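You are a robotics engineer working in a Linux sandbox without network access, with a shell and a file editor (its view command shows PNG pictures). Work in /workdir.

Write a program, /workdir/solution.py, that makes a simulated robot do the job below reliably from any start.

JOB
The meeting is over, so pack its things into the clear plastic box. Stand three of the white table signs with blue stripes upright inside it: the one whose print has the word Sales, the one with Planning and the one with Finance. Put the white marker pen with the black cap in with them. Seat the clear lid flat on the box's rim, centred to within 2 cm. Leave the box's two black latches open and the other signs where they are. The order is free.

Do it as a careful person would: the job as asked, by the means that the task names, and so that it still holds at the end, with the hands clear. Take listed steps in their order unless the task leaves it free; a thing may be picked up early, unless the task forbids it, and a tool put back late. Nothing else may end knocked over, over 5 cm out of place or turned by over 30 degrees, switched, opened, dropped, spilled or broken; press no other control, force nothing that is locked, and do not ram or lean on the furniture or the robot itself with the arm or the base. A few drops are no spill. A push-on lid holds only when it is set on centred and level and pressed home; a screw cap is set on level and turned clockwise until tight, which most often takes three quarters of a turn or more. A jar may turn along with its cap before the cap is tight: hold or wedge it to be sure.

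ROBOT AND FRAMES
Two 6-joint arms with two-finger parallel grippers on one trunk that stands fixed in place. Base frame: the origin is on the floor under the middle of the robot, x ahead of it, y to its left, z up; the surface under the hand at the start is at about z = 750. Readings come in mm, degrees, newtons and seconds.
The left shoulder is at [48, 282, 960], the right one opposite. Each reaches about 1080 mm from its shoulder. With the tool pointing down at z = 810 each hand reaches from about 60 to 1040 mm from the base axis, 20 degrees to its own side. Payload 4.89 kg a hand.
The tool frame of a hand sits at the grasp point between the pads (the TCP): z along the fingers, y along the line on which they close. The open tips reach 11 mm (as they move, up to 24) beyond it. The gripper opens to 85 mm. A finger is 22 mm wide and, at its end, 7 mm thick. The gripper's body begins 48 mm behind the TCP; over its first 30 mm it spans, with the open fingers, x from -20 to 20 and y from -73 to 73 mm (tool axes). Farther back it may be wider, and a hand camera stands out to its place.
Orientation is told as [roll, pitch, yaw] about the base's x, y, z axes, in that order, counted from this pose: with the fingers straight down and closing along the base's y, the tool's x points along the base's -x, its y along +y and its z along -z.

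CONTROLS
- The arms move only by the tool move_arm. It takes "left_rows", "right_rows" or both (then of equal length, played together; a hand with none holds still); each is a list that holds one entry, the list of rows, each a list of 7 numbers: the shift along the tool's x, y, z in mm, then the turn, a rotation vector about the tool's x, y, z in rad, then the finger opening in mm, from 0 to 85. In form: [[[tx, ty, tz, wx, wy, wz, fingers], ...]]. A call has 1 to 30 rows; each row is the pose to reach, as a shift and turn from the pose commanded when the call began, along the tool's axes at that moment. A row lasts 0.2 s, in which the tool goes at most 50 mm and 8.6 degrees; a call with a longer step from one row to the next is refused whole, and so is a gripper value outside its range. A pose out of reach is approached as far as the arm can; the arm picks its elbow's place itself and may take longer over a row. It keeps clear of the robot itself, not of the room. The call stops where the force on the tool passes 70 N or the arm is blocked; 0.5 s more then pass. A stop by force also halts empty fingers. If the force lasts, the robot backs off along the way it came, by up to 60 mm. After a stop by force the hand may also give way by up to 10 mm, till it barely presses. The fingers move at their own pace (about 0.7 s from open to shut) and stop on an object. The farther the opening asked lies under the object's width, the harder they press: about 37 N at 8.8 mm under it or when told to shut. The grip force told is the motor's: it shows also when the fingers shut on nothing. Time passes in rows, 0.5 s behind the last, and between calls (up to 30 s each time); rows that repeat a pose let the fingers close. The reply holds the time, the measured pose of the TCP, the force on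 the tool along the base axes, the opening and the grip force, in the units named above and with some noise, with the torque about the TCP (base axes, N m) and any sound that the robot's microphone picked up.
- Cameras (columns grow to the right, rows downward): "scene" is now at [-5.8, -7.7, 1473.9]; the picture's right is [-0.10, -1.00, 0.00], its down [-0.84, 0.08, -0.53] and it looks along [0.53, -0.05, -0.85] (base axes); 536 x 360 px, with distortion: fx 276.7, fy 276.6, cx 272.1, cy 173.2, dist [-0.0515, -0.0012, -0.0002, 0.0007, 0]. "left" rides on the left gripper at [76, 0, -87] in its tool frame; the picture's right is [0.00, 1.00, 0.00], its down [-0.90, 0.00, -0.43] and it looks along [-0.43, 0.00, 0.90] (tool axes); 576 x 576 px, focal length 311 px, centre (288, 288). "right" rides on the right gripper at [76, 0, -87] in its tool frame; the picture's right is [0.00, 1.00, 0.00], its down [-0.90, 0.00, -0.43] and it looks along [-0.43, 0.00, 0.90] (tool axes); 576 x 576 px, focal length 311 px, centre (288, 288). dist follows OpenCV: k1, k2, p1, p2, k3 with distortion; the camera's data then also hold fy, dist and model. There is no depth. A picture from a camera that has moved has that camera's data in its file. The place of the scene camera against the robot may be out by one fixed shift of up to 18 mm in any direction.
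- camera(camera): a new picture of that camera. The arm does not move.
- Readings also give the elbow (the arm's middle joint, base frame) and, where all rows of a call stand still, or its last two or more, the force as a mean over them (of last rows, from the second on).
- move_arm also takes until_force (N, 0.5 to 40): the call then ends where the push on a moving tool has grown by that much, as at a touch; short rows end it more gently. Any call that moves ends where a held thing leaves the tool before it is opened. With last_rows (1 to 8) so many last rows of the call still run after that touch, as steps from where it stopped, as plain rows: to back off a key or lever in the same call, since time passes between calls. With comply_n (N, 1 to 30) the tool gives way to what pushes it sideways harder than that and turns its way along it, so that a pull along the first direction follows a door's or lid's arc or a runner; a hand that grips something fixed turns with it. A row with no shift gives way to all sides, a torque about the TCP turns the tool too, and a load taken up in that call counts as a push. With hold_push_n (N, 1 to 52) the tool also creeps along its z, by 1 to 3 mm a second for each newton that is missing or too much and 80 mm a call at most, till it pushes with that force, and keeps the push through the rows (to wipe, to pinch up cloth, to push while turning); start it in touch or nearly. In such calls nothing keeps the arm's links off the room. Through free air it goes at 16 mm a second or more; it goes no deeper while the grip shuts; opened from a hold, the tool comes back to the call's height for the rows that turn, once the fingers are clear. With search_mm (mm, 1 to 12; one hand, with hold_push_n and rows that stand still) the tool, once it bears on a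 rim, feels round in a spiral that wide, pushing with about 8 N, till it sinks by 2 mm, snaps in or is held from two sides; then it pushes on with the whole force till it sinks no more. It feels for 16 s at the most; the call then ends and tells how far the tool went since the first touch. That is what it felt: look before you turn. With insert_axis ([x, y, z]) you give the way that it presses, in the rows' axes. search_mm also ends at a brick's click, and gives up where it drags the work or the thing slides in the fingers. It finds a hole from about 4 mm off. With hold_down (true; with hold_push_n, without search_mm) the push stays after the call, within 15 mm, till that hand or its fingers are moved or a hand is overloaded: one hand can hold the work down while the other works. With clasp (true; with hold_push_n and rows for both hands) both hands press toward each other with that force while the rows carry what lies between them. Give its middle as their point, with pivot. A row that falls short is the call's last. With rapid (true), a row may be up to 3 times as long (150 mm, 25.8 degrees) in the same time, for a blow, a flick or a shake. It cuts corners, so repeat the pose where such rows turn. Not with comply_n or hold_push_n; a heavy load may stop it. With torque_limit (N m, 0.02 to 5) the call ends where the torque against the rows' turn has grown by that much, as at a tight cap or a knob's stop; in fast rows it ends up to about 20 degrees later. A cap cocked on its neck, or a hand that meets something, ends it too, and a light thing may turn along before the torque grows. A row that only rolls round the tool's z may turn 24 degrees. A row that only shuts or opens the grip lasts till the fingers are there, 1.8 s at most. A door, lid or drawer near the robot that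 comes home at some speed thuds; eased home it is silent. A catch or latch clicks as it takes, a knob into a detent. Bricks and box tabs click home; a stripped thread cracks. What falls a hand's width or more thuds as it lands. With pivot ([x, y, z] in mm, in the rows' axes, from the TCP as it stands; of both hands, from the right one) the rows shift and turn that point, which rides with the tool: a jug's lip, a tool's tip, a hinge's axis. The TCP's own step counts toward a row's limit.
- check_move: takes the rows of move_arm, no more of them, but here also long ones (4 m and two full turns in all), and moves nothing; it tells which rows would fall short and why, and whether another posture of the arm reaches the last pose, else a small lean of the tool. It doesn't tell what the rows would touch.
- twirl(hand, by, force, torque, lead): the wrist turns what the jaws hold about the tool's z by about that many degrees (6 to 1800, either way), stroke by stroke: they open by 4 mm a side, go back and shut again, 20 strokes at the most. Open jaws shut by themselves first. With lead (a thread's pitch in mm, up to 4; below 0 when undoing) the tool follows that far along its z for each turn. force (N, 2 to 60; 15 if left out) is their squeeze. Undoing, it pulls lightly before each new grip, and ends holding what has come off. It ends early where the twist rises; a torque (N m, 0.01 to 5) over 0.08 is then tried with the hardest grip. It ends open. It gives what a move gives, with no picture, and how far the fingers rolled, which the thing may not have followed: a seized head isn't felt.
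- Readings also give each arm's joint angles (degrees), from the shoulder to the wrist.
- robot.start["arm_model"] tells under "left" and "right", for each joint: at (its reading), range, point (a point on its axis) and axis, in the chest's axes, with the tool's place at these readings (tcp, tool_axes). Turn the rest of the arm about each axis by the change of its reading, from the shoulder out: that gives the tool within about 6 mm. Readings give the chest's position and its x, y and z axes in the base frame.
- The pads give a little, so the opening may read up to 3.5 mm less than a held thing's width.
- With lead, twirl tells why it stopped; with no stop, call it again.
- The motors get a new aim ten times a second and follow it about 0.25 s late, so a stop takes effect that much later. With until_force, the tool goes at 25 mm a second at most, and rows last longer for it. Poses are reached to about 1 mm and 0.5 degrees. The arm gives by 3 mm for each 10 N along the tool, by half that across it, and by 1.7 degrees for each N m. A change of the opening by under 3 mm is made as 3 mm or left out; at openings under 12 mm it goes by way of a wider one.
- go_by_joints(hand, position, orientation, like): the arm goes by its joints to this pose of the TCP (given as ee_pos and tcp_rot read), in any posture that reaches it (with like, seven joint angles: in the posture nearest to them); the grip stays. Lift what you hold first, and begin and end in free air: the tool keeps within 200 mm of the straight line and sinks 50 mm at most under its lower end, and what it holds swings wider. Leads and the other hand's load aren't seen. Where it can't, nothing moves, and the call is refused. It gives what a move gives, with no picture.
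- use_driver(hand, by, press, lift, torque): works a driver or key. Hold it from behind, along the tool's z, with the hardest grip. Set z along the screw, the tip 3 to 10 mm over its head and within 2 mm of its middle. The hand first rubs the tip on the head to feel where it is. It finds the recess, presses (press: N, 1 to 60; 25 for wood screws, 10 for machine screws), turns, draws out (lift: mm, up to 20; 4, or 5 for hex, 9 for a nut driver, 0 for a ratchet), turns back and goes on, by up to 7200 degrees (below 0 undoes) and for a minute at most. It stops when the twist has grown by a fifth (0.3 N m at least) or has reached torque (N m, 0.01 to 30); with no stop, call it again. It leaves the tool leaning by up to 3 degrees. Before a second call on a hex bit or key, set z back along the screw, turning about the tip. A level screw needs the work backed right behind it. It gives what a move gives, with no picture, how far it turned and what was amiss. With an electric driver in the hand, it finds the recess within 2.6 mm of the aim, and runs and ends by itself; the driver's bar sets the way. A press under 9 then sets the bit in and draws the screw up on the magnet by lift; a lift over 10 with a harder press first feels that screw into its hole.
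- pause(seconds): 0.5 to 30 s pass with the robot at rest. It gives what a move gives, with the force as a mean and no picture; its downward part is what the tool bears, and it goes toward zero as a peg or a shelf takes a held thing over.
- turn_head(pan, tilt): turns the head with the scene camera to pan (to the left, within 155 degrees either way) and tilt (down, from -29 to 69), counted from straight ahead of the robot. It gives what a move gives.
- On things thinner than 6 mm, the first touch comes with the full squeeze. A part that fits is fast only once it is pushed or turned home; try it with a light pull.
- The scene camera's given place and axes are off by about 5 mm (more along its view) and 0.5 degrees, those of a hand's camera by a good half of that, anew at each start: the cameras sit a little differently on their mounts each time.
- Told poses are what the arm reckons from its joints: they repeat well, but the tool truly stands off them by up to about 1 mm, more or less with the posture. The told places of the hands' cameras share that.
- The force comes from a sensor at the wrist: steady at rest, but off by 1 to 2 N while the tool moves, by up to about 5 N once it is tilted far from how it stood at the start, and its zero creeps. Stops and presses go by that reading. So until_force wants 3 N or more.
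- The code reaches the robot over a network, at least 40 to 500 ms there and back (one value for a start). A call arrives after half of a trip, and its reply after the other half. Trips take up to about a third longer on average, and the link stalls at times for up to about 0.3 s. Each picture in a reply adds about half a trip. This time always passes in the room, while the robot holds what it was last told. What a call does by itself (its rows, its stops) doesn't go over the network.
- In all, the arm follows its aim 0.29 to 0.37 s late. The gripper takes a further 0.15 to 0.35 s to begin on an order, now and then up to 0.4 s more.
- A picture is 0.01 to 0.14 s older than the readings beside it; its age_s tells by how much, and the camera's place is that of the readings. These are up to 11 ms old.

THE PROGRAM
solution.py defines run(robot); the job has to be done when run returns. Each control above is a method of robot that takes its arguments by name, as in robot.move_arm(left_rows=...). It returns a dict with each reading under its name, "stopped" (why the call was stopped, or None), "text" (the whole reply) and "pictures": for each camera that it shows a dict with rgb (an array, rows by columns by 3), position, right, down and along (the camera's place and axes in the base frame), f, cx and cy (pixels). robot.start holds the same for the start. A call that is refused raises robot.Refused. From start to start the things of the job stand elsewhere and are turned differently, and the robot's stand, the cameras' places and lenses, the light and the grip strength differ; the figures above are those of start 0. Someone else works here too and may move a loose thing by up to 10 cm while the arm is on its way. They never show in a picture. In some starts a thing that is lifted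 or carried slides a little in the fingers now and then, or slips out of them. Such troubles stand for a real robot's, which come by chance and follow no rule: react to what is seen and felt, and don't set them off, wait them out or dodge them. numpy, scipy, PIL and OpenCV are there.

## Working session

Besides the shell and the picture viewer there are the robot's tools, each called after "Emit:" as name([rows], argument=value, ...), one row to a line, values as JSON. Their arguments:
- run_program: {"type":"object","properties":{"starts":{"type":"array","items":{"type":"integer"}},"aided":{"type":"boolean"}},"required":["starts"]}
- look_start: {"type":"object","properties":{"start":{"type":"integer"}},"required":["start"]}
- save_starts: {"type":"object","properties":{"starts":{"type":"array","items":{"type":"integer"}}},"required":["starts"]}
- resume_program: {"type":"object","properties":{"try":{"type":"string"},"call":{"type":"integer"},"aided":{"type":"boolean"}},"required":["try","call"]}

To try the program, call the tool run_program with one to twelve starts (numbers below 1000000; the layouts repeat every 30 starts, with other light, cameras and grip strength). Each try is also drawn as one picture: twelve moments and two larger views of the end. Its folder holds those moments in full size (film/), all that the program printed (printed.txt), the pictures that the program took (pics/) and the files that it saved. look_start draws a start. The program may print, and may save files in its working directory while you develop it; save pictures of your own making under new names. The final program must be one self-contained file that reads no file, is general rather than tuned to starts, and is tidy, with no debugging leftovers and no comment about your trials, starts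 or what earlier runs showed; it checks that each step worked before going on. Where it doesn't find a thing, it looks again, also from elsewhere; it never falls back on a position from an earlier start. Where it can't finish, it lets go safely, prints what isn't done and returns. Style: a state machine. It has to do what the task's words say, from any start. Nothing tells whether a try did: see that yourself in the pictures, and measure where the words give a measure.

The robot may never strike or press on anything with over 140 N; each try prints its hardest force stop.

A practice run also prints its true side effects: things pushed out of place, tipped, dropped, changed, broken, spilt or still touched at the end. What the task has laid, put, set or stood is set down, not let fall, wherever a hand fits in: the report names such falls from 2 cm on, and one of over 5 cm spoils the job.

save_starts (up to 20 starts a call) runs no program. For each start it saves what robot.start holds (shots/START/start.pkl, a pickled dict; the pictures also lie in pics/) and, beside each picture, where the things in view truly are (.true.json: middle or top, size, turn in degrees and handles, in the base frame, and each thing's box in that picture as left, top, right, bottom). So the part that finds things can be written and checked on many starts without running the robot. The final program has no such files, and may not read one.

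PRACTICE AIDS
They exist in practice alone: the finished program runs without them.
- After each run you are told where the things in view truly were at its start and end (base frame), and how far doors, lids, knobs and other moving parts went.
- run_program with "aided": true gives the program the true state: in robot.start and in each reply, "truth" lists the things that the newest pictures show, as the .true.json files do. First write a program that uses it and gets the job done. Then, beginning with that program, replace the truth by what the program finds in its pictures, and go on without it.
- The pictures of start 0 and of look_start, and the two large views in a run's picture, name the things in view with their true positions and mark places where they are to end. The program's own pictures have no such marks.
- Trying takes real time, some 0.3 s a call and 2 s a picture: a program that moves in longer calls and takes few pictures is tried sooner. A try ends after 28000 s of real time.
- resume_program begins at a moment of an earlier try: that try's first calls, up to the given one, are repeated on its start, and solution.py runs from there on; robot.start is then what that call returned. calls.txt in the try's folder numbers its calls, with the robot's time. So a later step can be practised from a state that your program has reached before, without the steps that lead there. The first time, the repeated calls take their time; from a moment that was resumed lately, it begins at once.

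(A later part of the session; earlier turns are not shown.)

View /tmp/m.png

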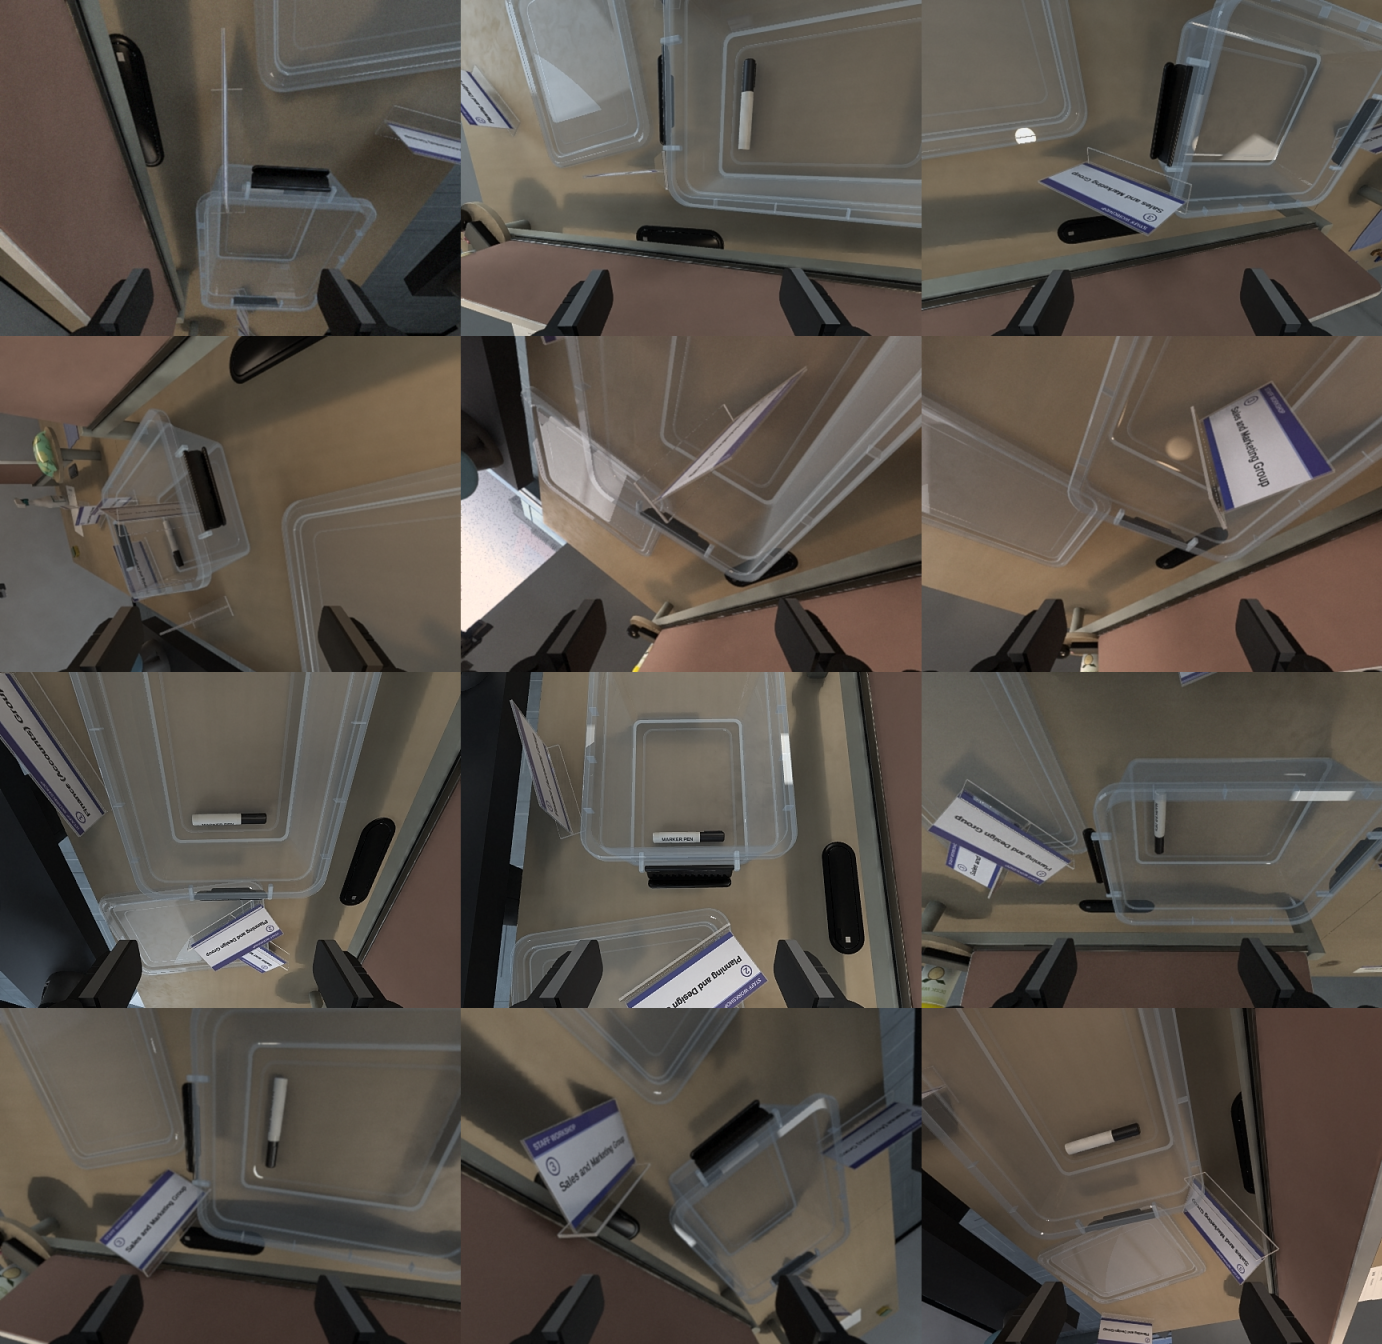

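```bash
cd /workdir && ls && wc -l src/*.py && cat build.sh && cat src/p6_job.py
```

```text
build.sh
dev
pics
py
runs
shots
solution.py
src
src_old
start0
viz
  285 src/p1_geom.py
  198 src/p2_arm.py
  304 src/p3_plan.py
  422 src/p4_view.py
   79 src/p5_read.py
  490 src/p6_job.py
 1778 total
#!/bin/bash
cd /workdir
cat src/p1_geom.py src/p2_arm.py src/p4_view.py src/p5_read.py src/p3_plan.py src/p6_job.py "$@" > solution.py
python -c "import solution"


# ---------------------------------------------------------------- the job

WORKSPACE = (150, 950, -900, 850)
SURVEY_HEIGHT = DESK + 440
# x, y, pitch and yaw of the hand
SURVEY = {"left": [(330, 320, -5, 0), (520, 500, -10, -90), (660, 380, 20, 0), (600, 200, -25, 0), (520, 130, -10, 90)],
          "right": [(330, -380, -5, 0), (520, -520, -10, 90), (660, -400, 20, 0), (600, -330, -25, 0),
                    (520, -200, -10, -90)]}
SURVEY_SHIFTS = [(0, 0, 0), (60, 80, 25), (-40, -80, -25), (40, -40, 40), (-30, 50, -40)]
# distance and slant of a close look
CLOSE_LOOK = {"sign": (290, 50), "pen": (300, 10), "lid": (400, 10), "box": (430, 10)}
WIDE_LOOK = {"sign": (450, 28), "pen": (450, 28), "lid": (600, 15), "box": (600, 15)}
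SIGN_SPACING = 64.0
MAX_TRIES, MAX_SEARCHES, MAX_SETBACKS, MAX_STEPS = 12, 3, 30, 600


class State(enum.Enum):
    START = enum.auto()
    SURVEY = enum.auto()
    CHOOSE = enum.auto()
    INSPECT = enum.auto()
    SEARCH = enum.auto()
    PLAN = enum.auto()
    APPROACH = enum.auto()
    TAKE = enum.auto()
    CARRY = enum.auto()
    SET_DOWN = enum.auto()
    RECOVER = enum.auto()
    FINISH = enum.auto()
    DONE = enum.auto()


class Job:
    """The state machine. Each state is the method of its name, and returns the next state."""

    def __init__(self, robot):
        self.link = Link(robot)
        self.arms = [Arm(self.link, "left"), Arm(self.link, "right")]
        self.box, self.lid, self.pen, self.screen = (
            Thing(kind, np.eye(4), kind, lost=True, searches=MAX_SEARCHES) for kind in ("box", "lid", "pen", "screen"))
        self.things = [self.box, self.lid, self.pen, self.screen, Thing("stand", standing(0, 0, 0))]
        self.planner = Planner(self.arms, self.things, self.screen)
        self.arm = self.arms[0]     # the one that may be away from its parking pose
        self.subject = None         # the thing that is being dealt with
        self.just_seen = None
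        self.transfer = None
        self.into_box = True
        self.way_out = []
        self.surveys = self.setbacks = 0

    def run(self):
        state = State.START
        for step in itertools.count():
            if state is not State.FINISH and (step > MAX_STEPS or self.setbacks > MAX_SETBACKS):
                state = State.FINISH
            try:
                state = getattr(self, state.name.lower())()
            except Setback as setback:
                print("Setback:", setback)
                self.setbacks += 1
                state = State.RECOVER
            if state is State.DONE:
                return

    # ---- what is known

    @property
    def signs(self):
        return [thing for thing in self.things if thing.kind == "sign"]

    @property
    def contents(self):
        """What has to go into the box, as far as it has been found."""
        return [self.pen] + [sign for sign in self.signs if sign.name in WORDS]

    def in_box(self, thing):
        points = apply(inverse(self.box.frame), thing.points())
        return bool((np.abs(points[:, :2]) < MOUTH_HALF).all() and points[:, 2].max() < BOX_RIM - 10)

    def done(self, thing):
        if self.box.lost or thing.lost or not (thing.placed and thing.sure):
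            return False
        local = inverse(self.box.frame) @ thing.frame
        if thing is self.lid:
            return bool(np.hypot(*local[:2, 3]) < 8 and abs(local[2, 3] - LID_SEAT) < 4 and lean(local) < 1.5)
        return self.in_box(thing) and (thing is self.pen or lean(local) < 5)

    def packed(self):
        return sum(self.done(thing) for thing in self.contents) == len(WORDS) + 1

    def undone(self):
        packed = [thing.name for thing in self.contents if self.done(thing)]
        left = [f"the {word} sign is not standing in the box" for word in WORDS if word not in packed]
        left += ["the pen is not in the box"] * (self.pen.name not in packed)
        return left + ["the lid is not seated on the box"] * (not self.done(self.lid))

    def goals(self, thing):
        """Costs and frames of the places at which the thing should end."""
        if not self.into_box:
            return self.planner.free_places(thing)
        if thing is self.lid:
            return [(0, self.box.frame @ shift(z=LID_SEAT))]
        floor = self.box.frame @ shift(z=BOX_FLOOR)
        if thing is self.pen:
            return [(abs(across) / 10, floor @ standing(end * 110, across, 90, 0))
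                    for end in (-1, 1) for across in (0, -20, 20)]
        return [(abs(abs(along) - 35) / 8, floor @ shift(along, slot * SIGN_SPACING))
                for along in (-35, 35, -45, 45, -20, 20, 0) for slot in (-1, 0, 1)]

    def update(self, thing, frame):
        """Take over a newly seen frame. What stands in the box goes along with it, and rests on its floor."""
        if thing is self.box and not thing.lost:
            far = displacement(thing, Thing("box", frame)) > 8
            frame = frame @ turn("z", 180 * round((heading(thing.frame) - heading(frame)) / 180))
            for other in self.contents + [self.lid]:
                if far and other.placed and apart(other.frame, thing.frame) < RIM_HALF[0]:
                    other.frame, other.sure = frame @ inverse(thing.frame) @ other.frame, False
        thing.frame, thing.lost = frame, False
        if thing in self.contents and not self.box.lost and self.in_box(thing):
            thing.frame = shift(z=max(0, DESK + BOX_FLOOR - thing.lowest)) @ frame

    def covered(self):
        """Whether the lid lies on the box or leans against it."""
        if self.lid.lost or self.box.lost:
            return False
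        points = apply(inverse(self.box.frame), self.lid.points())
        return bool(((np.abs(points[:, :2]) < RIM_HALF).all(1) & (points[:, 2] > 60)).any())

    def possible(self, thing):
        """False for a lid that would reach down into the box, or float beside it."""
        if thing.kind != "lid" or self.box.lost:
            return True
        points = apply(inverse(self.box.frame), thing.points())
        over = points[(np.abs(points[:, :2]) < FLOOR_HALF).all(1), 2]
        return over.min() > BOX_RIM - 30 if len(over) else thing.lowest < DESK + 25

    def sight(self, thing, view):
        """The thing as the view shows it near its last place, or None. A sign is best known by its word."""
        signs = [sign for sign in self.signs if sign.name and not sign.lost and sign is not thing]
        toward_eye = thing.face * np.sign((view.eye - thing.middle) @ thing.face)
        view = view.without([sign for sign in signs if (sign.middle - thing.middle) @ toward_eye > 0])
        alone = view.without(signs) if thing.kind == "sign" else view
        same = Thing(thing.kind, thing.frame)
        settle([view], same)
        found = spot([view], thing.kind, [attitude(thing.frame)], around(thing, 115), signs)
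        found = [other for other in found + [same] if self.possible(other)]
        for other in sorted(found, key=lambda other: -strength([view], other) - 0.04 * (other is same)):
            word = read(view, other) if thing.name in WORDS else None
            if word == thing.name if word else strength([alone], other) >= PROOF[thing.kind]:
                return other
        return None

    # ---- moves

    def drive(self, arm, goal):
        ways = self.planner.routes(arm, arm.aim, arm.unwound(goal), max(arm.opening, arm.width))
        for way in itertools.islice(ways, 3):
            if arm.reaches(way):
                arm.follow(way)
                return True
        return False

    def travel(self, arm, goal, opening=OPEN):
        """Bring the empty hand to the goal, the other arm being parked first. False if there is no way."""
        if arm is not self.arm:
            if not self.drive(self.arm, self.arm.park):
                return False
            self.arm = arm
        arm.opening = opening
        return self.drive(arm, goal)

    def look(self, thing, distance, slant):
        for arm, pose in self.planner.looks(thing, distance, slant)[:12]:
            if self.travel(arm, pose):
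                return View(arm.picture(), arm)
        return None

    def let_go(self):
        """Lower what the hand holds until it rests on something, and open the fingers."""
        arm = self.arm
        start = arm.aim
        arm.feel(at_height(start, DESK + 15))
        arm.load.lost, arm.load.views, arm.load = True, [], None
        arm.grip(self.transfer.grip.opening)
        arm.follow([start], 25)

    # ---- states

    def start(self):
        for arm in self.arms:
            arm.follow([arm.park])
        return State.SURVEY

    def survey(self):
        """Look over the whole desk with both hands' cameras, for all that is still missing."""
        dx, dy, spin = SURVEY_SHIFTS[self.surveys]
        self.surveys += 1
        views, pads = [], []
        for arm in self.arms:
            pictures, mounts = [], []
            for x, y, pitch, yaw in SURVEY[arm.name]:
                if self.travel(arm, np.array([x + dx, y + dy, SURVEY_HEIGHT, 0, pitch, yaw + spin])):
                    pictures.append(arm.picture())
                    mounts.append(inverse(arm.frame) @ camera_frame(pictures[-1]))
            if pictures and not arm.lens_steps.any():
                arm.mount = np.mean(mounts, 0)
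                pads.append(calibrate(arm, pictures))
            views += [View(picture, arm) for picture in pictures]
        if not views:
            raise Setback("no picture of the desk could be taken")
        if self.screen.lost:
            screen = spot(views, "screen", [shift(z=DESK)], (650, 1050, -200, 250))[0]
            if support(views, screen) < PROOF["screen"]:
                return State.CHOOSE
            self.update(self.screen, screen.frame)
            self.things.append(Thing("shelf", screen.frame @ shift(*SHELF_PLACE)))
        for thing in [self.box, self.lid] + self.contents:
            if thing.lost:
                self.rediscover(thing, views, WORKSPACE)
        if len(self.contents) <= len(WORDS):
            known = [sign for sign in self.signs if not sign.lost]
            self.things += distinct(views, spot(views, "sign", [shift(z=DESK)], WORKSPACE, known, 9), known)
        if len(pads) == len(self.arms):
            plain = [thing for thing in [self.box, self.lid, *self.signs]
                     if not thing.lost and strength(views, thing) > 0.3]
            fit(sightings(views, plain) + pads, plain, (1.5, 0), arms=self.arms)
        return State.CHOOSE

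    def rediscover(self, thing, views, region):
        """Take the likeliest place of a lost thing from the views. A close look has to confirm it."""
        known = [other for other in self.planner.obstacles(thing) if other.kind == thing.kind]
        views, proof = [view.without(known) for view in views], PROOF[thing.kind]

        def merit(other):
            return support(views, other) / 2 ** sum(displacement(other, wrong) < 15 for wrong in thing.mistakes)

        def guesses():
            for rests in fallen_rests(thing.kind) if thing.tries else [[shift(z=DESK)]]:
                yield spot(views, thing.kind, rests, region, known, 3)
            if thing is self.lid and not self.box.lost:
                yield sift(views, "lid", "outline", leaning_lids(self.box))

        found = []
        for others in guesses():
            found += [other for other in others
                      if merit(other) > proof and strength(views, other) > 0.5 * proof and self.possible(other)]
            if any(strength(views, other) > 1.3 * proof for other in found):
                break
        if found:
            self.update(thing, max(found, key=merit).frame)
            thing.sure = False

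    def choose(self):
        """Decide what to do next: find, confirm, or move something."""
        can_survey = self.surveys < len(SURVEY_SHIFTS)
        if self.screen.lost:
            return State.SURVEY if can_survey else State.FINISH
        active = [thing for thing in [self.box, self.lid] + self.contents if thing.tries < MAX_TRIES]
        missing = [thing for thing in active if thing.lost and not self.covered()]
        for self.subject in missing:
            if self.subject.searches < MAX_SEARCHES:
                return State.SEARCH
        for self.subject in sorted(self.signs, key=lambda sign: -sign.place[1]):
            if not self.subject.name:
                return State.INSPECT
        if can_survey and (missing or len(self.contents) <= len(WORDS)):
            return State.SURVEY
        active = [thing for thing in active if not thing.lost]
        if self.box not in active or not self.undone():
            return State.FINISH
        for self.subject in active:
            if not self.subject.sure and (self.subject is self.box or self.subject.placed or self.subject.guessed):
                return State.INSPECT
        todo = [self.lid] if self.packed() or self.covered() else [t for t in self.contents if not self.done(t)]
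        todo = [thing for thing in todo if thing in active]
        if not todo:
            return State.FINISH
        self.subject = min(todo, key=lambda thing: (thing is not self.pen, not self.in_box(thing), thing.tries))
        return State.PLAN if self.subject is self.just_seen else State.INSPECT

    def inspect(self):
        """Take a close look at the subject to confirm and refine its place, and read it if it is a new sign."""
        thing, self.just_seen = self.subject, None
        for _ in range(2):
            view = self.look(thing, *CLOSE_LOOK[thing.kind])
            if view is None:
                break
            thing.eyes.append(view.eye)
            seen = self.sight(thing, view)
            if seen is None:
                continue
            thing.rechecked = thing.rechecked and displacement(seen, thing) < 8
            self.update(thing, seen.frame)
            if not thing.name:
                word = read(view, thing)
                if word and word not in [sign.name for sign in self.signs]:
                    thing.name = word
                elif view.legibility(thing) > 0.5 and view.shares(thing).min() > 0.95:
                    thing.name = "other sign"
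                else:
                    continue
            thing.sure, thing.guessed, thing.eyes, thing.views, self.just_seen = True, False, [], [], thing
            return State.CHOOSE
        if thing.name:
            thing.mistakes.append(Thing(thing.kind, thing.frame))
            thing.lost, thing.tries = True, thing.tries + 1
        elif view is None or seen:
            thing.name = "other sign"
        else:
            self.things.remove(thing)
        return State.CHOOSE

    def search(self):
        """Look for a lost thing round the place where it was last, from new sides each time."""
        thing = self.subject
        thing.searches += 1
        area = Thing("pen", standing(*thing.place[:2], 0, DESK + 40), eyes=thing.eyes)
        for _ in range(3):
            view = self.look(area, *WIDE_LOOK[thing.kind])
            if view:
                thing.eyes.append(view.eye)
                thing.views.append(view)
        if thing.views:
            self.rediscover(thing, thing.views, around(thing, 300))
            thing.guessed, thing.eyes = True, thing.eyes if thing.lost else []
        return State.CHOOSE

    def plan(self):
        """Choose arm, grip and goal. What cannot go straight into the box is first put on a free part of the desk."""
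        thing, self.just_seen = self.subject, None
        thing.tries += 1
        ready = thing is not self.lid or self.packed()
        ways = [(True, False)] * ready + [(False, True)] * (thing.kind == "sign") + [(False, False)]
        for snug, (self.into_box, by_foot) in itertools.product((False, True), ways):
            self.transfer = self.planner.transfer(thing, self.goals(thing), by_foot, snug)
            if self.transfer:
                return State.APPROACH
        thing.tries += MAX_TRIES // 4
        return State.CHOOSE

    def approach(self):
        """Go over the thing, see that it is still there, and bring the open fingers round it."""
        plan, thing = self.transfer, self.subject
        arm, peek = plan.arm, plan.hover
        thing.misses.append(plan.grasp)
        if thing.kind == "sign":
            poses = [moved(plan.hover, *(side * thing.frame[:2, 1])) for side in (0, -75, 75)]
            poses = [pose for pose in poses if self.planner.path_room(arm, [plan.hover, pose], 40) >= MARGIN] or [peek]
            peek = max(poses, key=lambda pose: min(0.0016, legibility(apply(frames_of(pose), arm.mount[:3, 3]), thing)))
        if not self.travel(arm, peek, plan.opening):
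            return State.CHOOSE
        view = View(arm.picture(), arm)
        seen = self.sight(thing, view)
        changed = displacement(seen, thing) > 8 if seen else strength([view], thing) < 0.7 * PROOF[thing.kind]
        if changed and not thing.rechecked:
            thing.rechecked = True
            thing.misses.pop()
            return State.CHOOSE
        arm.follow([plan.hover], 25)
        self.way_out = [plan.hover]
        up = thing.frame[:3, 2] if thing is self.lid else -frames_of(plan.grasp)[:3, 2]
        if thing is self.lid:
            touched = arm.feel(moved(plan.grasp, *(14 * up)), 5) or arm.feel(moved(plan.grasp, *(-12 * up)), 3, 1.5)
        else:
            touched = arm.feel(plan.grasp, 5)
        if touched and (arm.aim[:3] - plan.grasp[:3]) @ up > (4.5 if thing is self.lid else 8):
            raise Setback(f"the fingers met something before they were round the {thing.name}")
        if touched and thing is not self.lid:
            arm.play(np.array([moved(arm.aim, *(3.2 * up))] * 2))
        return State.TAKE

    def take(self):
        """Shut the fingers, check the grip and lift."""
        plan, thing, arm = self.transfer, self.subject, self.arm
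        arm.grip(0)
        if not -2.5 < arm.width - HELD_WIDTH[thing.kind] < 3:
            arm.grip(plan.opening)
            raise Setback(f"the fingers did not close on the {thing.name}")
        thing.misses, thing.mistakes, thing.searches = [], [], 0
        thing.sure = thing.placed = thing.rechecked = False
        arm.load, arm.load_width, self.way_out = thing, arm.width, plan.exit[-1:]
        arm.follow(plan.exit, 20, 4)
        self.way_out = []
        return State.CARRY

    def carry(self):
        """Bring the thing over its goal, and see that the box is still there."""
        plan, thing, arm = self.transfer, self.subject, self.arm
        ways = ((goal, setting, way)
                for _, goal, setting in self.planner.settings(arm, thing, plan.grip, arm.aim, self.goals(thing))[:12]
                for way in self.planner.carries(arm, thing, plan.grip.hold, arm.aim, goal, setting)
                if arm.reaches(way))
        plan.goal, plan.setting, way = next(ways, (None, None, None))
        if way is None:
            raise Setback(f"there is no free way for the {thing.name}")
        arm.follow(way, 24, 5)
        if self.into_box:
            view = View(arm.picture(), arm)
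            seen = self.sight(self.box, view)
            if seen and displacement(seen, self.box) > 8 and support([view], seen) > support([view], self.box) + 0.08:
                self.update(self.box, seen.frame)
                return State.CARRY
        return State.SET_DOWN

    def set_down(self):
        """Lower the thing until it rests, let go and draw back."""
        plan, thing, arm = self.transfer, self.subject, self.arm
        self.way_out = [arm.aim]
        if thing is self.lid and self.into_box:
            self.hook_lid()
        else:
            arm.feel(moved(plan.setting, z=-12))
        if arm.aim[2] - plan.setting[2] > 35:
            raise Setback(f"the {thing.name} met something above its place")
        arm.load = None
        thing.frame, thing.placed, thing.guessed = plan.goal, True, False
        if self.into_box:
            last = thing is not self.lid and all(other.placed for other in self.contents)
            for other in [self.box] + self.contents * last:
                other.sure = False
        if plan.grip.by_foot:
            arm.grip(RIGHTING_OPENING)
            arm.follow([backed(arm.aim, 25)], 4)
            arm.follow([backed(arm.aim, 25)], 15)
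            self.way_out = [moved(arm.aim, z=170)]
        else:
            arm.grip(plan.grip.opening - 4)
        arm.follow(self.way_out, 25)
        self.way_out = []
        return State.CHOOSE

    def hook_lid(self):
        """Work the far skirt of the lid down over the rim, draw the box square with it, and lower the near side."""
        plan, arm = self.transfer, self.arm
        tool = frames_of(plan.setting)
        far = plan.goal[:3, 3] - tool[:3, 3]
        axes = plan.goal @ turn("z", 90 * round((np.degrees(np.arctan2(far[1], far[0])) - heading(plan.goal)) / 90))
        axes[:3, 3] = tool[:3, 3]

        def pose(ahead, aside, up, tilt):
            frame = axes @ shift(ahead, aside, up) @ turn("y", tilt) @ inverse(axes) @ tool
            return arm.unwound(pose_of(frame))

        arm.follow([pose(5, 0, 55, 5)], 10, 2)
        arm.feel(pose(5, 0, 20, 5), 6)
        for ahead, aside, tilt in ((5, 5, 5.3), (4, -5, 5.6), (3, 3, 6), (0, 1, 6), (-10, 1, 6), (-8, 1, 5.5)):
            arm.feel(pose(ahead, aside, 20, tilt), 12, 3)
        if not arm.feel(pose(-8, 1, 2, 1), 6, 2):
            arm.feel(pose(-8, 1, -6, 0), 5, 1.5)

    def recover(self):
        """Get clear after a setback, and doubt all that lies near the hand."""
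        arm, self.just_seen = self.arm, None
        for thing in [self.box, self.lid] + self.contents:
            if apart(thing.frame, arm.frame) < 200 + EXTENTS[thing.kind]:
                thing.sure = False
        if arm.load is not None and not arm.holding:
            thing, arm.load = arm.load, None
            thing.frame, thing.lost = arm.frame @ inverse(self.transfer.grip.hold), True
            thing.eyes, thing.views = [], []
            self.link.call("pause", seconds=1.5)
        way, self.way_out = self.way_out, []
        arm.follow(way or [moved(arm.aim, z=30)], 20)
        if arm.load is None:
            return State.CHOOSE
        if self.into_box:
            self.into_box = False
            return State.CARRY
        self.let_go()
        return State.CHOOSE

    def finish(self):
        """Put down what is still held, take the hands clear, and say what is not done."""
        try:
            if self.arm.holding:
                self.let_go()
            self.arm.load = None
            if not self.drive(self.arm, self.arm.park):
                self.arm.follow([at_height(self.arm.aim, SURVEY_HEIGHT)], 20)
        except Setback as setback:
            print("The hand could not be parked:", setback)
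        left = self.undone()
        print("Not done: " + "; ".join(left) + "." if left else "All is packed and the lid is seated.")
        return State.DONE


def run(robot):
    Job(robot).run()
```

```bash
cd /workdir && cat src/p1_geom.py src/p2_arm.py
```

```text
"""Pack three named table signs and a marker pen into the clear box and seat its lid.

Lengths are in mm and angles in degrees, in the robot's base frame. A pose is
[x, y, z, roll, pitch, yaw] of a hand; a frame is a 4 x 4 matrix.
"""
import copy
import enum
import functools
import itertools
from dataclasses import dataclass, field

import cv2
import numpy as np
from scipy import fft, ndimage, optimize, spatial, stats
from scipy.spatial.transform import Rotation

# ---------------------------------------------------------------- sizes of the things

DESK = 750.0

SIGN_HALF, SIGN_FOOT, SIGN_TOP = 100.0, 25.0, 107.0
PEN_HALF, PEN_RADIUS = 67.0, 9.5
BOX_FLOOR, BOX_RIM = 4.0, 140.0
FLOOR_HALF, MOUTH_HALF, RIM_HALF = (154.0, 109.0), (175.0, 130.0), (194.0, 149.0)
LID_HALF, LID_TOP, LID_PANEL = (197.0, 152.0), 16.0, 6.0
RIDGE_WIDTH = 29.0
LID_SEAT = 131.0
SIGN_LYING = 103.0

# The desk's fittings, in the frame of its pink screen: x along the screen, y toward the robot.
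SCREEN_LOW, SCREEN_TOP = 147.0, 328.0
SHELF_PLACE, SHELF_RADIUS, SHELF_TOP = (-507.0, -16.0), 100.0, 155.0
DESK_LOW, DESK_HIGH = (-760.0, 0.0), (700.0, 585.0)

# ---------------------------------------------------------------- frames and solids

DOWN = np.diag([-1.0, 1.0, -1.0, 1.0])


def shift(x=0.0, y=0.0, z=0.0):
    frame = np.eye(4)
    frame[:3, 3] = x, y, z
    return frame


def turn(axis, degrees):
    frame = np.eye(4)
    i, j = {"x": (1, 2), "y": (2, 0), "z": (0, 1)}[axis]
    c, s = np.cos(np.radians(degrees)), np.sin(np.radians(degrees))
    frame[i, i], frame[i, j], frame[j, i], frame[j, j] = c, -s, s, c
    return frame


def standing(x, y, yaw, z=DESK):
    return shift(x, y, z) @ turn("z", yaw)


def tipped(degrees):
    """A sign tipped over the edge of its foot that it then leans toward."""
    edge = -np.sign(degrees) * SIGN_FOOT
    return shift(y=edge) @ turn("x", degrees) @ shift(y=-edge)


def inverse(frame):
    return np.linalg.inv(frame)


def apply(frame, points):
    return np.asarray(points, float) @ frame[:3, :3].T + frame[:3, 3]


def heading(frame):
    return float(np.degrees(np.arctan2(frame[1, 0], frame[0, 0])))


def lean(frame):
    return float(np.degrees(np.arccos(np.clip(frame[2, 2], -1, 1))))


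def wrap(angle, period=360.0):
    return (angle + period / 2) % period - period / 2


def apart(a, b):
    """Level distance between the origins of two frames."""
    return float(np.linalg.norm(a[:2, 3] - b[:2, 3]))


def frames_of(poses):
    poses = np.asarray(poses, float)
    flat = poses.reshape(-1, 6)
    frames = np.tile(np.eye(4), (len(flat), 1, 1))
    frames[:, :3, :3] = Rotation.from_euler("xyz", flat[:, 3:], degrees=True).as_matrix()
    frames[:, :3, 3] = flat[:, :3]
    return (frames @ DOWN).reshape(poses.shape[:-1] + (4, 4))


def pose_of(frame):
    r = frame @ DOWN
    angles = np.arctan2([r[2, 1], -r[2, 0], r[1, 0]], [r[2, 2], np.hypot(r[2, 1], r[2, 2]), r[0, 0]])
    return np.r_[frame[:3, 3], np.degrees(angles)]


def moved(pose, x=0.0, y=0.0, z=0.0):
    return pose + [x, y, z, 0, 0, 0]


def at_height(pose, z):
    return moved(pose, z=z - pose[2])


def backed(pose, distance):
    """The pose drawn back along its fingers."""
    return moved(pose, *(-distance * frames_of(pose)[:3, 2]))


def sample_path(poses, step, turn_step):
    """Poses along straight legs, the first given one left out."""
    out = []
    for a, b in zip(poses[:-1], poses[1:]):
        count = max(np.linalg.norm(b[:3] - a[:3]) / step, np.linalg.norm(b[3:] - a[3:]) / turn_step, 1)
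        out.append(np.linspace(a, b, int(np.ceil(count)) + 1)[1:])
    return np.concatenate(out)


def about(waypoints, pivot):
    """The way from the first waypoint on, bent so that this point of the tool's frame goes straight."""
    waypoints = np.array(waypoints)
    waypoints[:, :3] += frames_of(waypoints)[:, :3, :3] @ pivot
    poses = sample_path(waypoints, np.inf, 15)
    poses[:, :3] -= frames_of(poses)[:, :3, :3] @ pivot
    return list(poses)


def outline_distance(x, y, half_x, half_y, corner):
    """Signed distance from a rectangle with round corners."""
    dx, dy = np.abs(x) - half_x + corner, np.abs(y) - half_y + corner
    return np.hypot(np.maximum(dx, 0), np.maximum(dy, 0)) + np.minimum(np.maximum(dx, dy), 0) - corner


def extrude(level, z, low, high):
    """Signed distance from a prism, given that from its cross-section."""
    upright = np.maximum(low - z, z - high)
    return np.hypot(np.maximum(level, 0), np.maximum(upright, 0)) + np.minimum(np.maximum(level, upright), 0)


def block(p, half_x, half_y, low, high, corner=0.0):
    return extrude(outline_distance(p[:, 0], p[:, 1], half_x, half_y, corner), p[:, 2], low, high)


def sign_solid(p):
    return np.minimum(block(p, SIGN_HALF, 2.5, 0, SIGN_TOP), block(p, SIGN_HALF, SIGN_FOOT, 0, 4))


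def pen_solid(p):
    return block(p, PEN_HALF, PEN_RADIUS + 1, 0, 2 * PEN_RADIUS + 2)


def lid_solid(p):
    edge = outline_distance(p[:, 0], p[:, 1], *LID_HALF, 35)
    ridge = np.abs(edge + RIDGE_WIDTH / 2) - RIDGE_WIDTH / 2
    return np.minimum(extrude(edge, p[:, 2], 0, LID_PANEL), extrude(ridge, p[:, 2], 0, LID_TOP))


def box_solid(p):
    x, y, z = p.T
    flare = (MOUTH_HALF[0] - FLOOR_HALF[0]) * np.clip(z / 110, 0, 1)
    wall = outline_distance(x, y, FLOOR_HALF[0] + flare, FLOOR_HALF[1] + flare, 12 + flare)
    mouth = outline_distance(x, y, *MOUTH_HALF, 30)
    rim = outline_distance(x, y, *RIM_HALF, 35)
    latch = outline_distance(np.abs(x) - 204, y, 18, 62, 4)
    lugs = outline_distance(np.abs(x) - 195, y, 12, 70, 2)
    return np.minimum.reduce([
        extrude(np.abs(wall - 2) - 2, z, 0, BOX_RIM),
        extrude(np.maximum(rim, -mouth), z, BOX_RIM - 14, BOX_RIM),
        extrude(latch, z, 88, 128),
        extrude(lugs, z, 115, BOX_RIM + 5)])


def screen_solid(p):
    return np.minimum.reduce([
        block(p + [0, 13, 0], 410, 13, SCREEN_LOW - 12, SCREEN_TOP + 4),
        block(p + [80, 11, 0], 530, 21, SCREEN_LOW - 48, SCREEN_LOW - 6),
        block(p + [-428, 11, 0], 22, 21, 0, SCREEN_LOW),
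        block(p + [575, 11, 0], 22, 21, 0, SCREEN_LOW)])


def shelf_solid(p):
    """The disc with the small things on it, and the tall canister at its back."""
    disc = np.hypot(p[:, 0], p[:, 1]) - SHELF_RADIUS
    canister = np.hypot(p[:, 0] + 7, p[:, 1] + 50) - 48
    return np.minimum(extrude(disc, p[:, 2], SHELF_TOP - 18, SHELF_TOP + 28),
                      extrude(canister, p[:, 2], SHELF_TOP, SHELF_TOP + 135))


def stand_solid(p):
    """The robot's own platform and the post of its head."""
    return np.minimum(block(p, 150, 600, -100, 50), block(p, 50, 50, 0, 800, 50))


def lattice(xs, ys, zs, radius):
    return np.array([(x, y, z, radius) for x in xs for y in ys for z in zs], float)


def round_rectangle(half_x, half_y, corner, spacing):
    """Points along a rectangle with round corners, and their outward normals."""
    points, normals = [], []
    for k in range(4):
        long, short = (half_x, half_y) if k % 2 else (half_y, half_x)
        count = int(round(2 * (long - corner) / spacing))
        side = (np.arange(count) + 0.5) / count * 2 * (long - corner) - (long - corner)
        count = max(1, int(round(corner * np.pi / 2 / spacing)))
        angle = (np.arange(count) + 0.5) / count * np.pi / 2
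        arc = np.c_[np.cos(angle), np.sin(angle)]
        quarter = turn("z", 90 * k)[:2, :2].T
        points += [np.c_[np.full(len(side), short), side] @ quarter,
                   (arc * corner + [short - corner, long - corner]) @ quarter]
        normals += [np.tile([1.0, 0.0], (len(side), 1)) @ quarter, arc @ quarter]
    return np.concatenate(points), np.concatenate(normals)


def _lid_balls():
    edge = round_rectangle(LID_HALF[0] - 8, LID_HALF[1] - 8, 28, 12)[0]
    return np.r_[np.c_[edge, np.full((len(edge), 2), 8.0)],
                 lattice(np.linspace(-160, 160, 11), np.linspace(-115, 115, 9), [8], 6)]


SOLIDS = {"sign": sign_solid, "pen": pen_solid, "lid": lid_solid, "box": box_solid,
          "screen": screen_solid, "shelf": shelf_solid, "stand": stand_solid}
EXTENTS = {"sign": 150, "pen": 75, "lid": 250, "box": 290, "screen": 700, "shelf": 320, "stand": 810}
HEIGHTS = {"sign": SIGN_TOP, "pen": 2 * PEN_RADIUS, "lid": LID_TOP, "box": BOX_RIM,
           "screen": SCREEN_LOW + SCREEN_TOP, "shelf": SHELF_TOP, "hand": 0}
_SIGN_STEPS = np.linspace(2 - SIGN_HALF, SIGN_HALF - 2, 15)
BALLS = {
    "sign": np.r_[lattice(_SIGN_STEPS, [0], np.linspace(15, SIGN_TOP - 2, 6), 2),
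                  lattice(_SIGN_STEPS, [2 - SIGN_FOOT, 0, SIGN_FOOT - 2], [2], 2)],
    "pen": lattice(np.linspace(9 - PEN_HALF, PEN_HALF - 9, 13), [0], [PEN_RADIUS], PEN_RADIUS),
    "lid": _lid_balls(),
    "box": lattice([-RIM_HALF[0], RIM_HALF[0]], [-RIM_HALF[1], RIM_HALF[1]], [BOX_RIM], 0)}


@dataclass(eq=False)
class Thing:
    """Something on the desk. Its frame lies under its middle, with x along its length."""
    kind: str
    frame: np.ndarray
    name: str = ""
    sure: bool = False       # a close look has confirmed the frame
    lost: bool = False       # it has to be searched for
    placed: bool = False     # it was set down by a hand, not dropped
    guessed: bool = False    # its frame comes from a search and needs a close look at once
    rechecked: bool = False  # an approach was already broken off to look at it again
    tries: int = 0
    searches: int = 0
    mistakes: list = field(default_factory=list)  # where it was supposed to be, but was not
    eyes: list = field(default_factory=list)      # places from which it was looked for in vain
    views: list = field(default_factory=list)     # pictures of it since it last moved
    misses: list = field(default_factory=list)    # grasp poses that did not work

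    @property
    def place(self):
        return self.frame[:3, 3]

    @property
    def middle(self):
        return apply(self.frame, [0, 0, HEIGHTS[self.kind] / 2])

    @property
    def face(self):
        """The normal of the side by which it is recognised."""
        return self.frame[:3, 1 if self.kind == "sign" else 2]

    @property
    def lowest(self):
        return float((self.points()[:, 2] - BALLS[self.kind][:, 3]).min())

    def points(self):
        return apply(self.frame, BALLS[self.kind][:, :3])

    def distance(self, points):
        local = apply(inverse(self.frame), points)
        distance = np.linalg.norm(local, axis=1) - EXTENTS[self.kind]
        near = distance < 100
        distance[near] = SOLIDS[self.kind](local[near])
        return distance

# ---------------------------------------------------------------- arms

TOOL_LENGTH, WRIST_LINK, WRIST_OFFSET, UPPER_ARM, FOREARM = 242.0, 100.0, 134.0, 425.0, 392.0
UPPER_OFFSET, LINK_RADIUS, WRIST_LIMIT = 138.0, 56.0, 168.0
OPEN = 85.0
ROWS_PER_CALL = 30


class Setback(Exception):
    """A step did not go as it should."""


def tip_reach(opening):
    """How far the fingertips stand beyond the grasp point."""
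    return float(np.sqrt(57.15 ** 2 - (opening / 2 - 4.9) ** 2) - 32.7)


def finger_balls(opening):
    half, tip = opening / 2, tip_reach(opening)
    return np.r_[lattice([-7, 0, 7], [-half - 4, half + 4], tip - np.array([4, 12, 20, 28, 36]), 4),
                 lattice([-5, 5], [-half - 8, half + 8], tip - np.array([20, 30]), 6)]


def hand_balls(opening, camera):
    """Balls that fill the gripper behind its pads, in the tool frame."""
    half, tip = opening / 2, tip_reach(opening)
    joint = np.array([half + 18, tip - 46])
    knuckle = np.array([np.interp(opening, [0, 30, 85], [53, 58, 64]),
                        np.interp(opening, [0, 30, 85], [-57, -62, -80])])
    links = np.r_[np.linspace(joint, knuckle, 6), np.linspace(knuckle, [30, -88], 4)[1:]]
    ring = [(27 * np.cos(a), 27 * np.sin(a), -108, 12) for a in np.arange(12) * np.pi / 6]
    return np.r_[[(x, side * y, z, 9) for y, z in links for x in (-9, 9) for side in (-1, 1)],
                 lattice([0], [-22, 0, 22], [-67, -88], 20), ring,
                 lattice([0], [0], np.arange(-135, -230, -22), 41),
                 lattice([-41], [0], [-90, -105], 21),
                 [(*(camera + [8, 0, -10]), 22), (55, 0, -110, 11)]]


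def camera_frame(picture):
    frame = np.eye(4)
    frame[:3] = np.c_[picture["right"], picture["down"], picture["along"], picture["position"]]
    return frame


class Link:
    """The robot, with its newest readings."""

    def __init__(self, robot):
        self.robot = robot
        self.last = dict(robot.start)

    def call(self, control, **arguments):
        try:
            reply = getattr(self.robot, control)(**arguments)
        except self.robot.Refused as refusal:
            raise Setback(f"{control} was refused: {refusal}") from refusal
        self.last.update(reply)
        return reply


class Arm:
    """One arm: what it reads, where its links lie at a pose, and its moves."""

    def __init__(self, link, name):
        self.link, self.name = link, name
        self.side = 1 if name == "left" else -1
        start = link.last
        self.base = np.array(start["arm_model"][name]["point"][0]) + start["chest position"]
        self.park = np.array([400.0, self.side * 560, 1150, 0, 0, 0])
        self.opening = OPEN
        self.aim = self.park
        self.aim = self.pose
        self.mount = inverse(self.frame) @ camera_frame(start["pictures"][name])
        self.lens_steps, self.lens_error = np.zeros(6), np.eye(4)
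        self.load, self.load_width = None, 0.0

    @property
    def pose(self):
        pose = np.r_[self.link.last[self.name + "_ee_pos"], self.link.last[self.name + "_tcp_rot"]]
        pose[5] = self.aim[5] + wrap(pose[5] - self.aim[5])
        return pose

    @property
    def frame(self):
        return frames_of(self.pose)

    @property
    def width(self):
        return float(self.link.last[self.name + "_gripper_width"])

    @property
    def arrived(self):
        error = self.pose - self.aim
        return np.linalg.norm(error[:3]) < 10 and np.linalg.norm(error[3:]) < 5

    @property
    def holding(self):
        return self.load is not None and self.width > 0.4 * self.load_width

    def links(self, frames):
        """For these tool frames: points along the lower and the upper arm, whether in reach, and the last joint."""
        axis = frames[:, :3, 2]
        wrist = frames[:, :3, 3] - TOOL_LENGTH * axis
        out = wrist - self.base
        radius = np.maximum(np.hypot(out[:, 0], out[:, 1]), WRIST_OFFSET + 1)
        swing = np.arctan2(out[:, 1], out[:, 0]) + self.side * np.arcsin(WRIST_OFFSET / radius)
        ahead = np.c_[np.cos(swing), np.sin(swing), np.zeros(len(swing))]
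        across = np.c_[-ahead[:, 1], ahead[:, 0], ahead[:, 2]]
        link = np.cross(axis, across)
        bend = np.linalg.norm(link, axis=1)
        link /= np.maximum(bend, 1e-6)[:, None]
        knee = wrist - WRIST_LINK * link
        far, high = ((knee - self.base) * ahead).sum(1), knee[:, 2] - self.base[2]
        span = np.hypot(far, high)
        slope = np.arctan2(high, far) + np.arccos(np.clip(
            (UPPER_ARM ** 2 + span ** 2 - FOREARM ** 2) / (2 * UPPER_ARM * span), -1, 1))
        elbow = self.base + UPPER_ARM * (np.cos(slope)[:, None] * ahead + np.sin(slope)[:, None] * [0, 0, 1])
        end = knee + self.side * WRIST_OFFSET * across
        tool_x = frames[:, :3, 0]
        twist = np.degrees(np.arctan2((np.cross(link, tool_x) * axis).sum(1), -(link * tool_x).sum(1)))
        reached = ((span < UPPER_ARM + FOREARM - 12) & (span > 150) & (far > 60) & (bend > 0.55)
                   & (np.abs(twist) < WRIST_LIMIT))
        lower = [wrist, wrist - 25 * axis, (wrist + knee) / 2, knee, knee - 25 * link, (knee + end) / 2, end]
        lower += [end + (elbow - end) * part for part in np.linspace(0.14, 1, 7)]
        shoulder = self.base - self.side * UPPER_OFFSET * across
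        upper = [(shoulder + self.base) / 2] + [shoulder + (elbow - self.base) * part for part in np.linspace(0, 1, 8)]
        return np.stack(lower, 1), np.stack(upper, 1), reached, twist

    def parked_body(self):
        """Points that fill the parked hand and arm, each to about the radius of a link."""
        frame = frames_of(self.park)
        lower, upper, _, _ = self.links(frame[None])
        return np.r_[apply(frame, [(0, 0, z) for z in (-25, -70, -130, -190)] + [(55, 0, -95)]), lower[0], upper[0]]

    def unwound(self, poses, start=None):
        """The same poses, their yaws counted so that the way there keeps the last joint in its range."""
        both = np.vstack([self.aim if start is None else start, poses])
        bearings = np.degrees(np.arctan2(both[:, 1] - self.base[1], both[:, 0] - self.base[0]))
        twists = self.links(frames_of(both))[3]
        yaws = both[0, 5] + wrap(bearings - bearings[0]) + twists - twists[0]
        both[:, 5] = yaws + wrap(both[:, 5] - yaws)
        return both[1:].reshape(np.shape(poses))

    def rows(self, poses):
        steps = inverse(frames_of(self.aim)) @ frames_of(poses)
        rows = np.c_[steps[:, :3, 3], Rotation.from_matrix(steps[:, :3, :3]).as_rotvec(),
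                     np.full(len(poses), self.opening)]
        return {self.name + "_rows": [rows.tolist()]}

    def reaches(self, waypoints):
        """Whether the robot itself says that it can go this way, as far as one call can describe it."""
        poses = sample_path([self.aim, *waypoints], 150, 40)[:ROWS_PER_CALL]
        poses = poses[np.logical_and.accumulate(np.abs(poses[:, 5] - self.aim[5]) < 150)]
        return "every row is in reach" in self.link.call("check_move", **self.rows(poses))["text"]

    def play(self, poses, **options):
        """Go through the poses, one a row. Returns why the arm stopped early, if it did."""
        for first in range(0, len(poses), ROWS_PER_CALL):
            part = poses[first:first + ROWS_PER_CALL]
            stopped = self.link.call("move_arm", **self.rows(part), **options)["stopped"]
            nearest = np.linalg.norm(np.c_[part[:, :3] - self.pose[:3], wrap(part[:, 3:] - self.pose[3:])], axis=1)
            self.aim = part[np.argmin(nearest) if stopped else -1].copy()
            if not stopped and not self.arrived:
                self.link.call("pause", seconds=1)
            short = not stopped and not self.arrived
            if stopped or short:
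                self.aim = self.pose
            if self.load is not None and not self.holding:
                raise Setback(f"the {self.load.name} slipped out of the fingers")
            if short:
                raise Setback(f"the {self.name} arm did not reach its pose")
            if stopped:
                return stopped
        return None

    def follow(self, waypoints, step=42.0, turn_step=6.5):
        """Travel along the waypoints, easing in and out in each call."""
        poses = sample_path([self.aim, *waypoints], step / 4, turn_step / 4)
        for part in np.array_split(poses, 1 + len(poses) // (3 * ROWS_PER_CALL)):
            picks, index = [], -1
            while index < len(part) - 1:
                index += min(4, len(picks) + 1, (len(part) - index) // 2)
                picks.append(index)
            stopped = self.play(part[picks])
            if stopped:
                raise Setback(f"the {self.name} arm stopped on its way: {stopped}")

    def feel(self, goal, force=4.0, step=4.0):
        """Creep toward the goal; True if something was touched before it."""
        return bool(self.play(sample_path([self.aim, goal], step, 1.0), until_force=force))

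    def grip(self, opening):
        self.opening = opening
        self.play(np.array([self.aim, self.aim]))

    def picture(self):
        return self.link.call("camera", camera=self.name)["pictures"][self.name]
```

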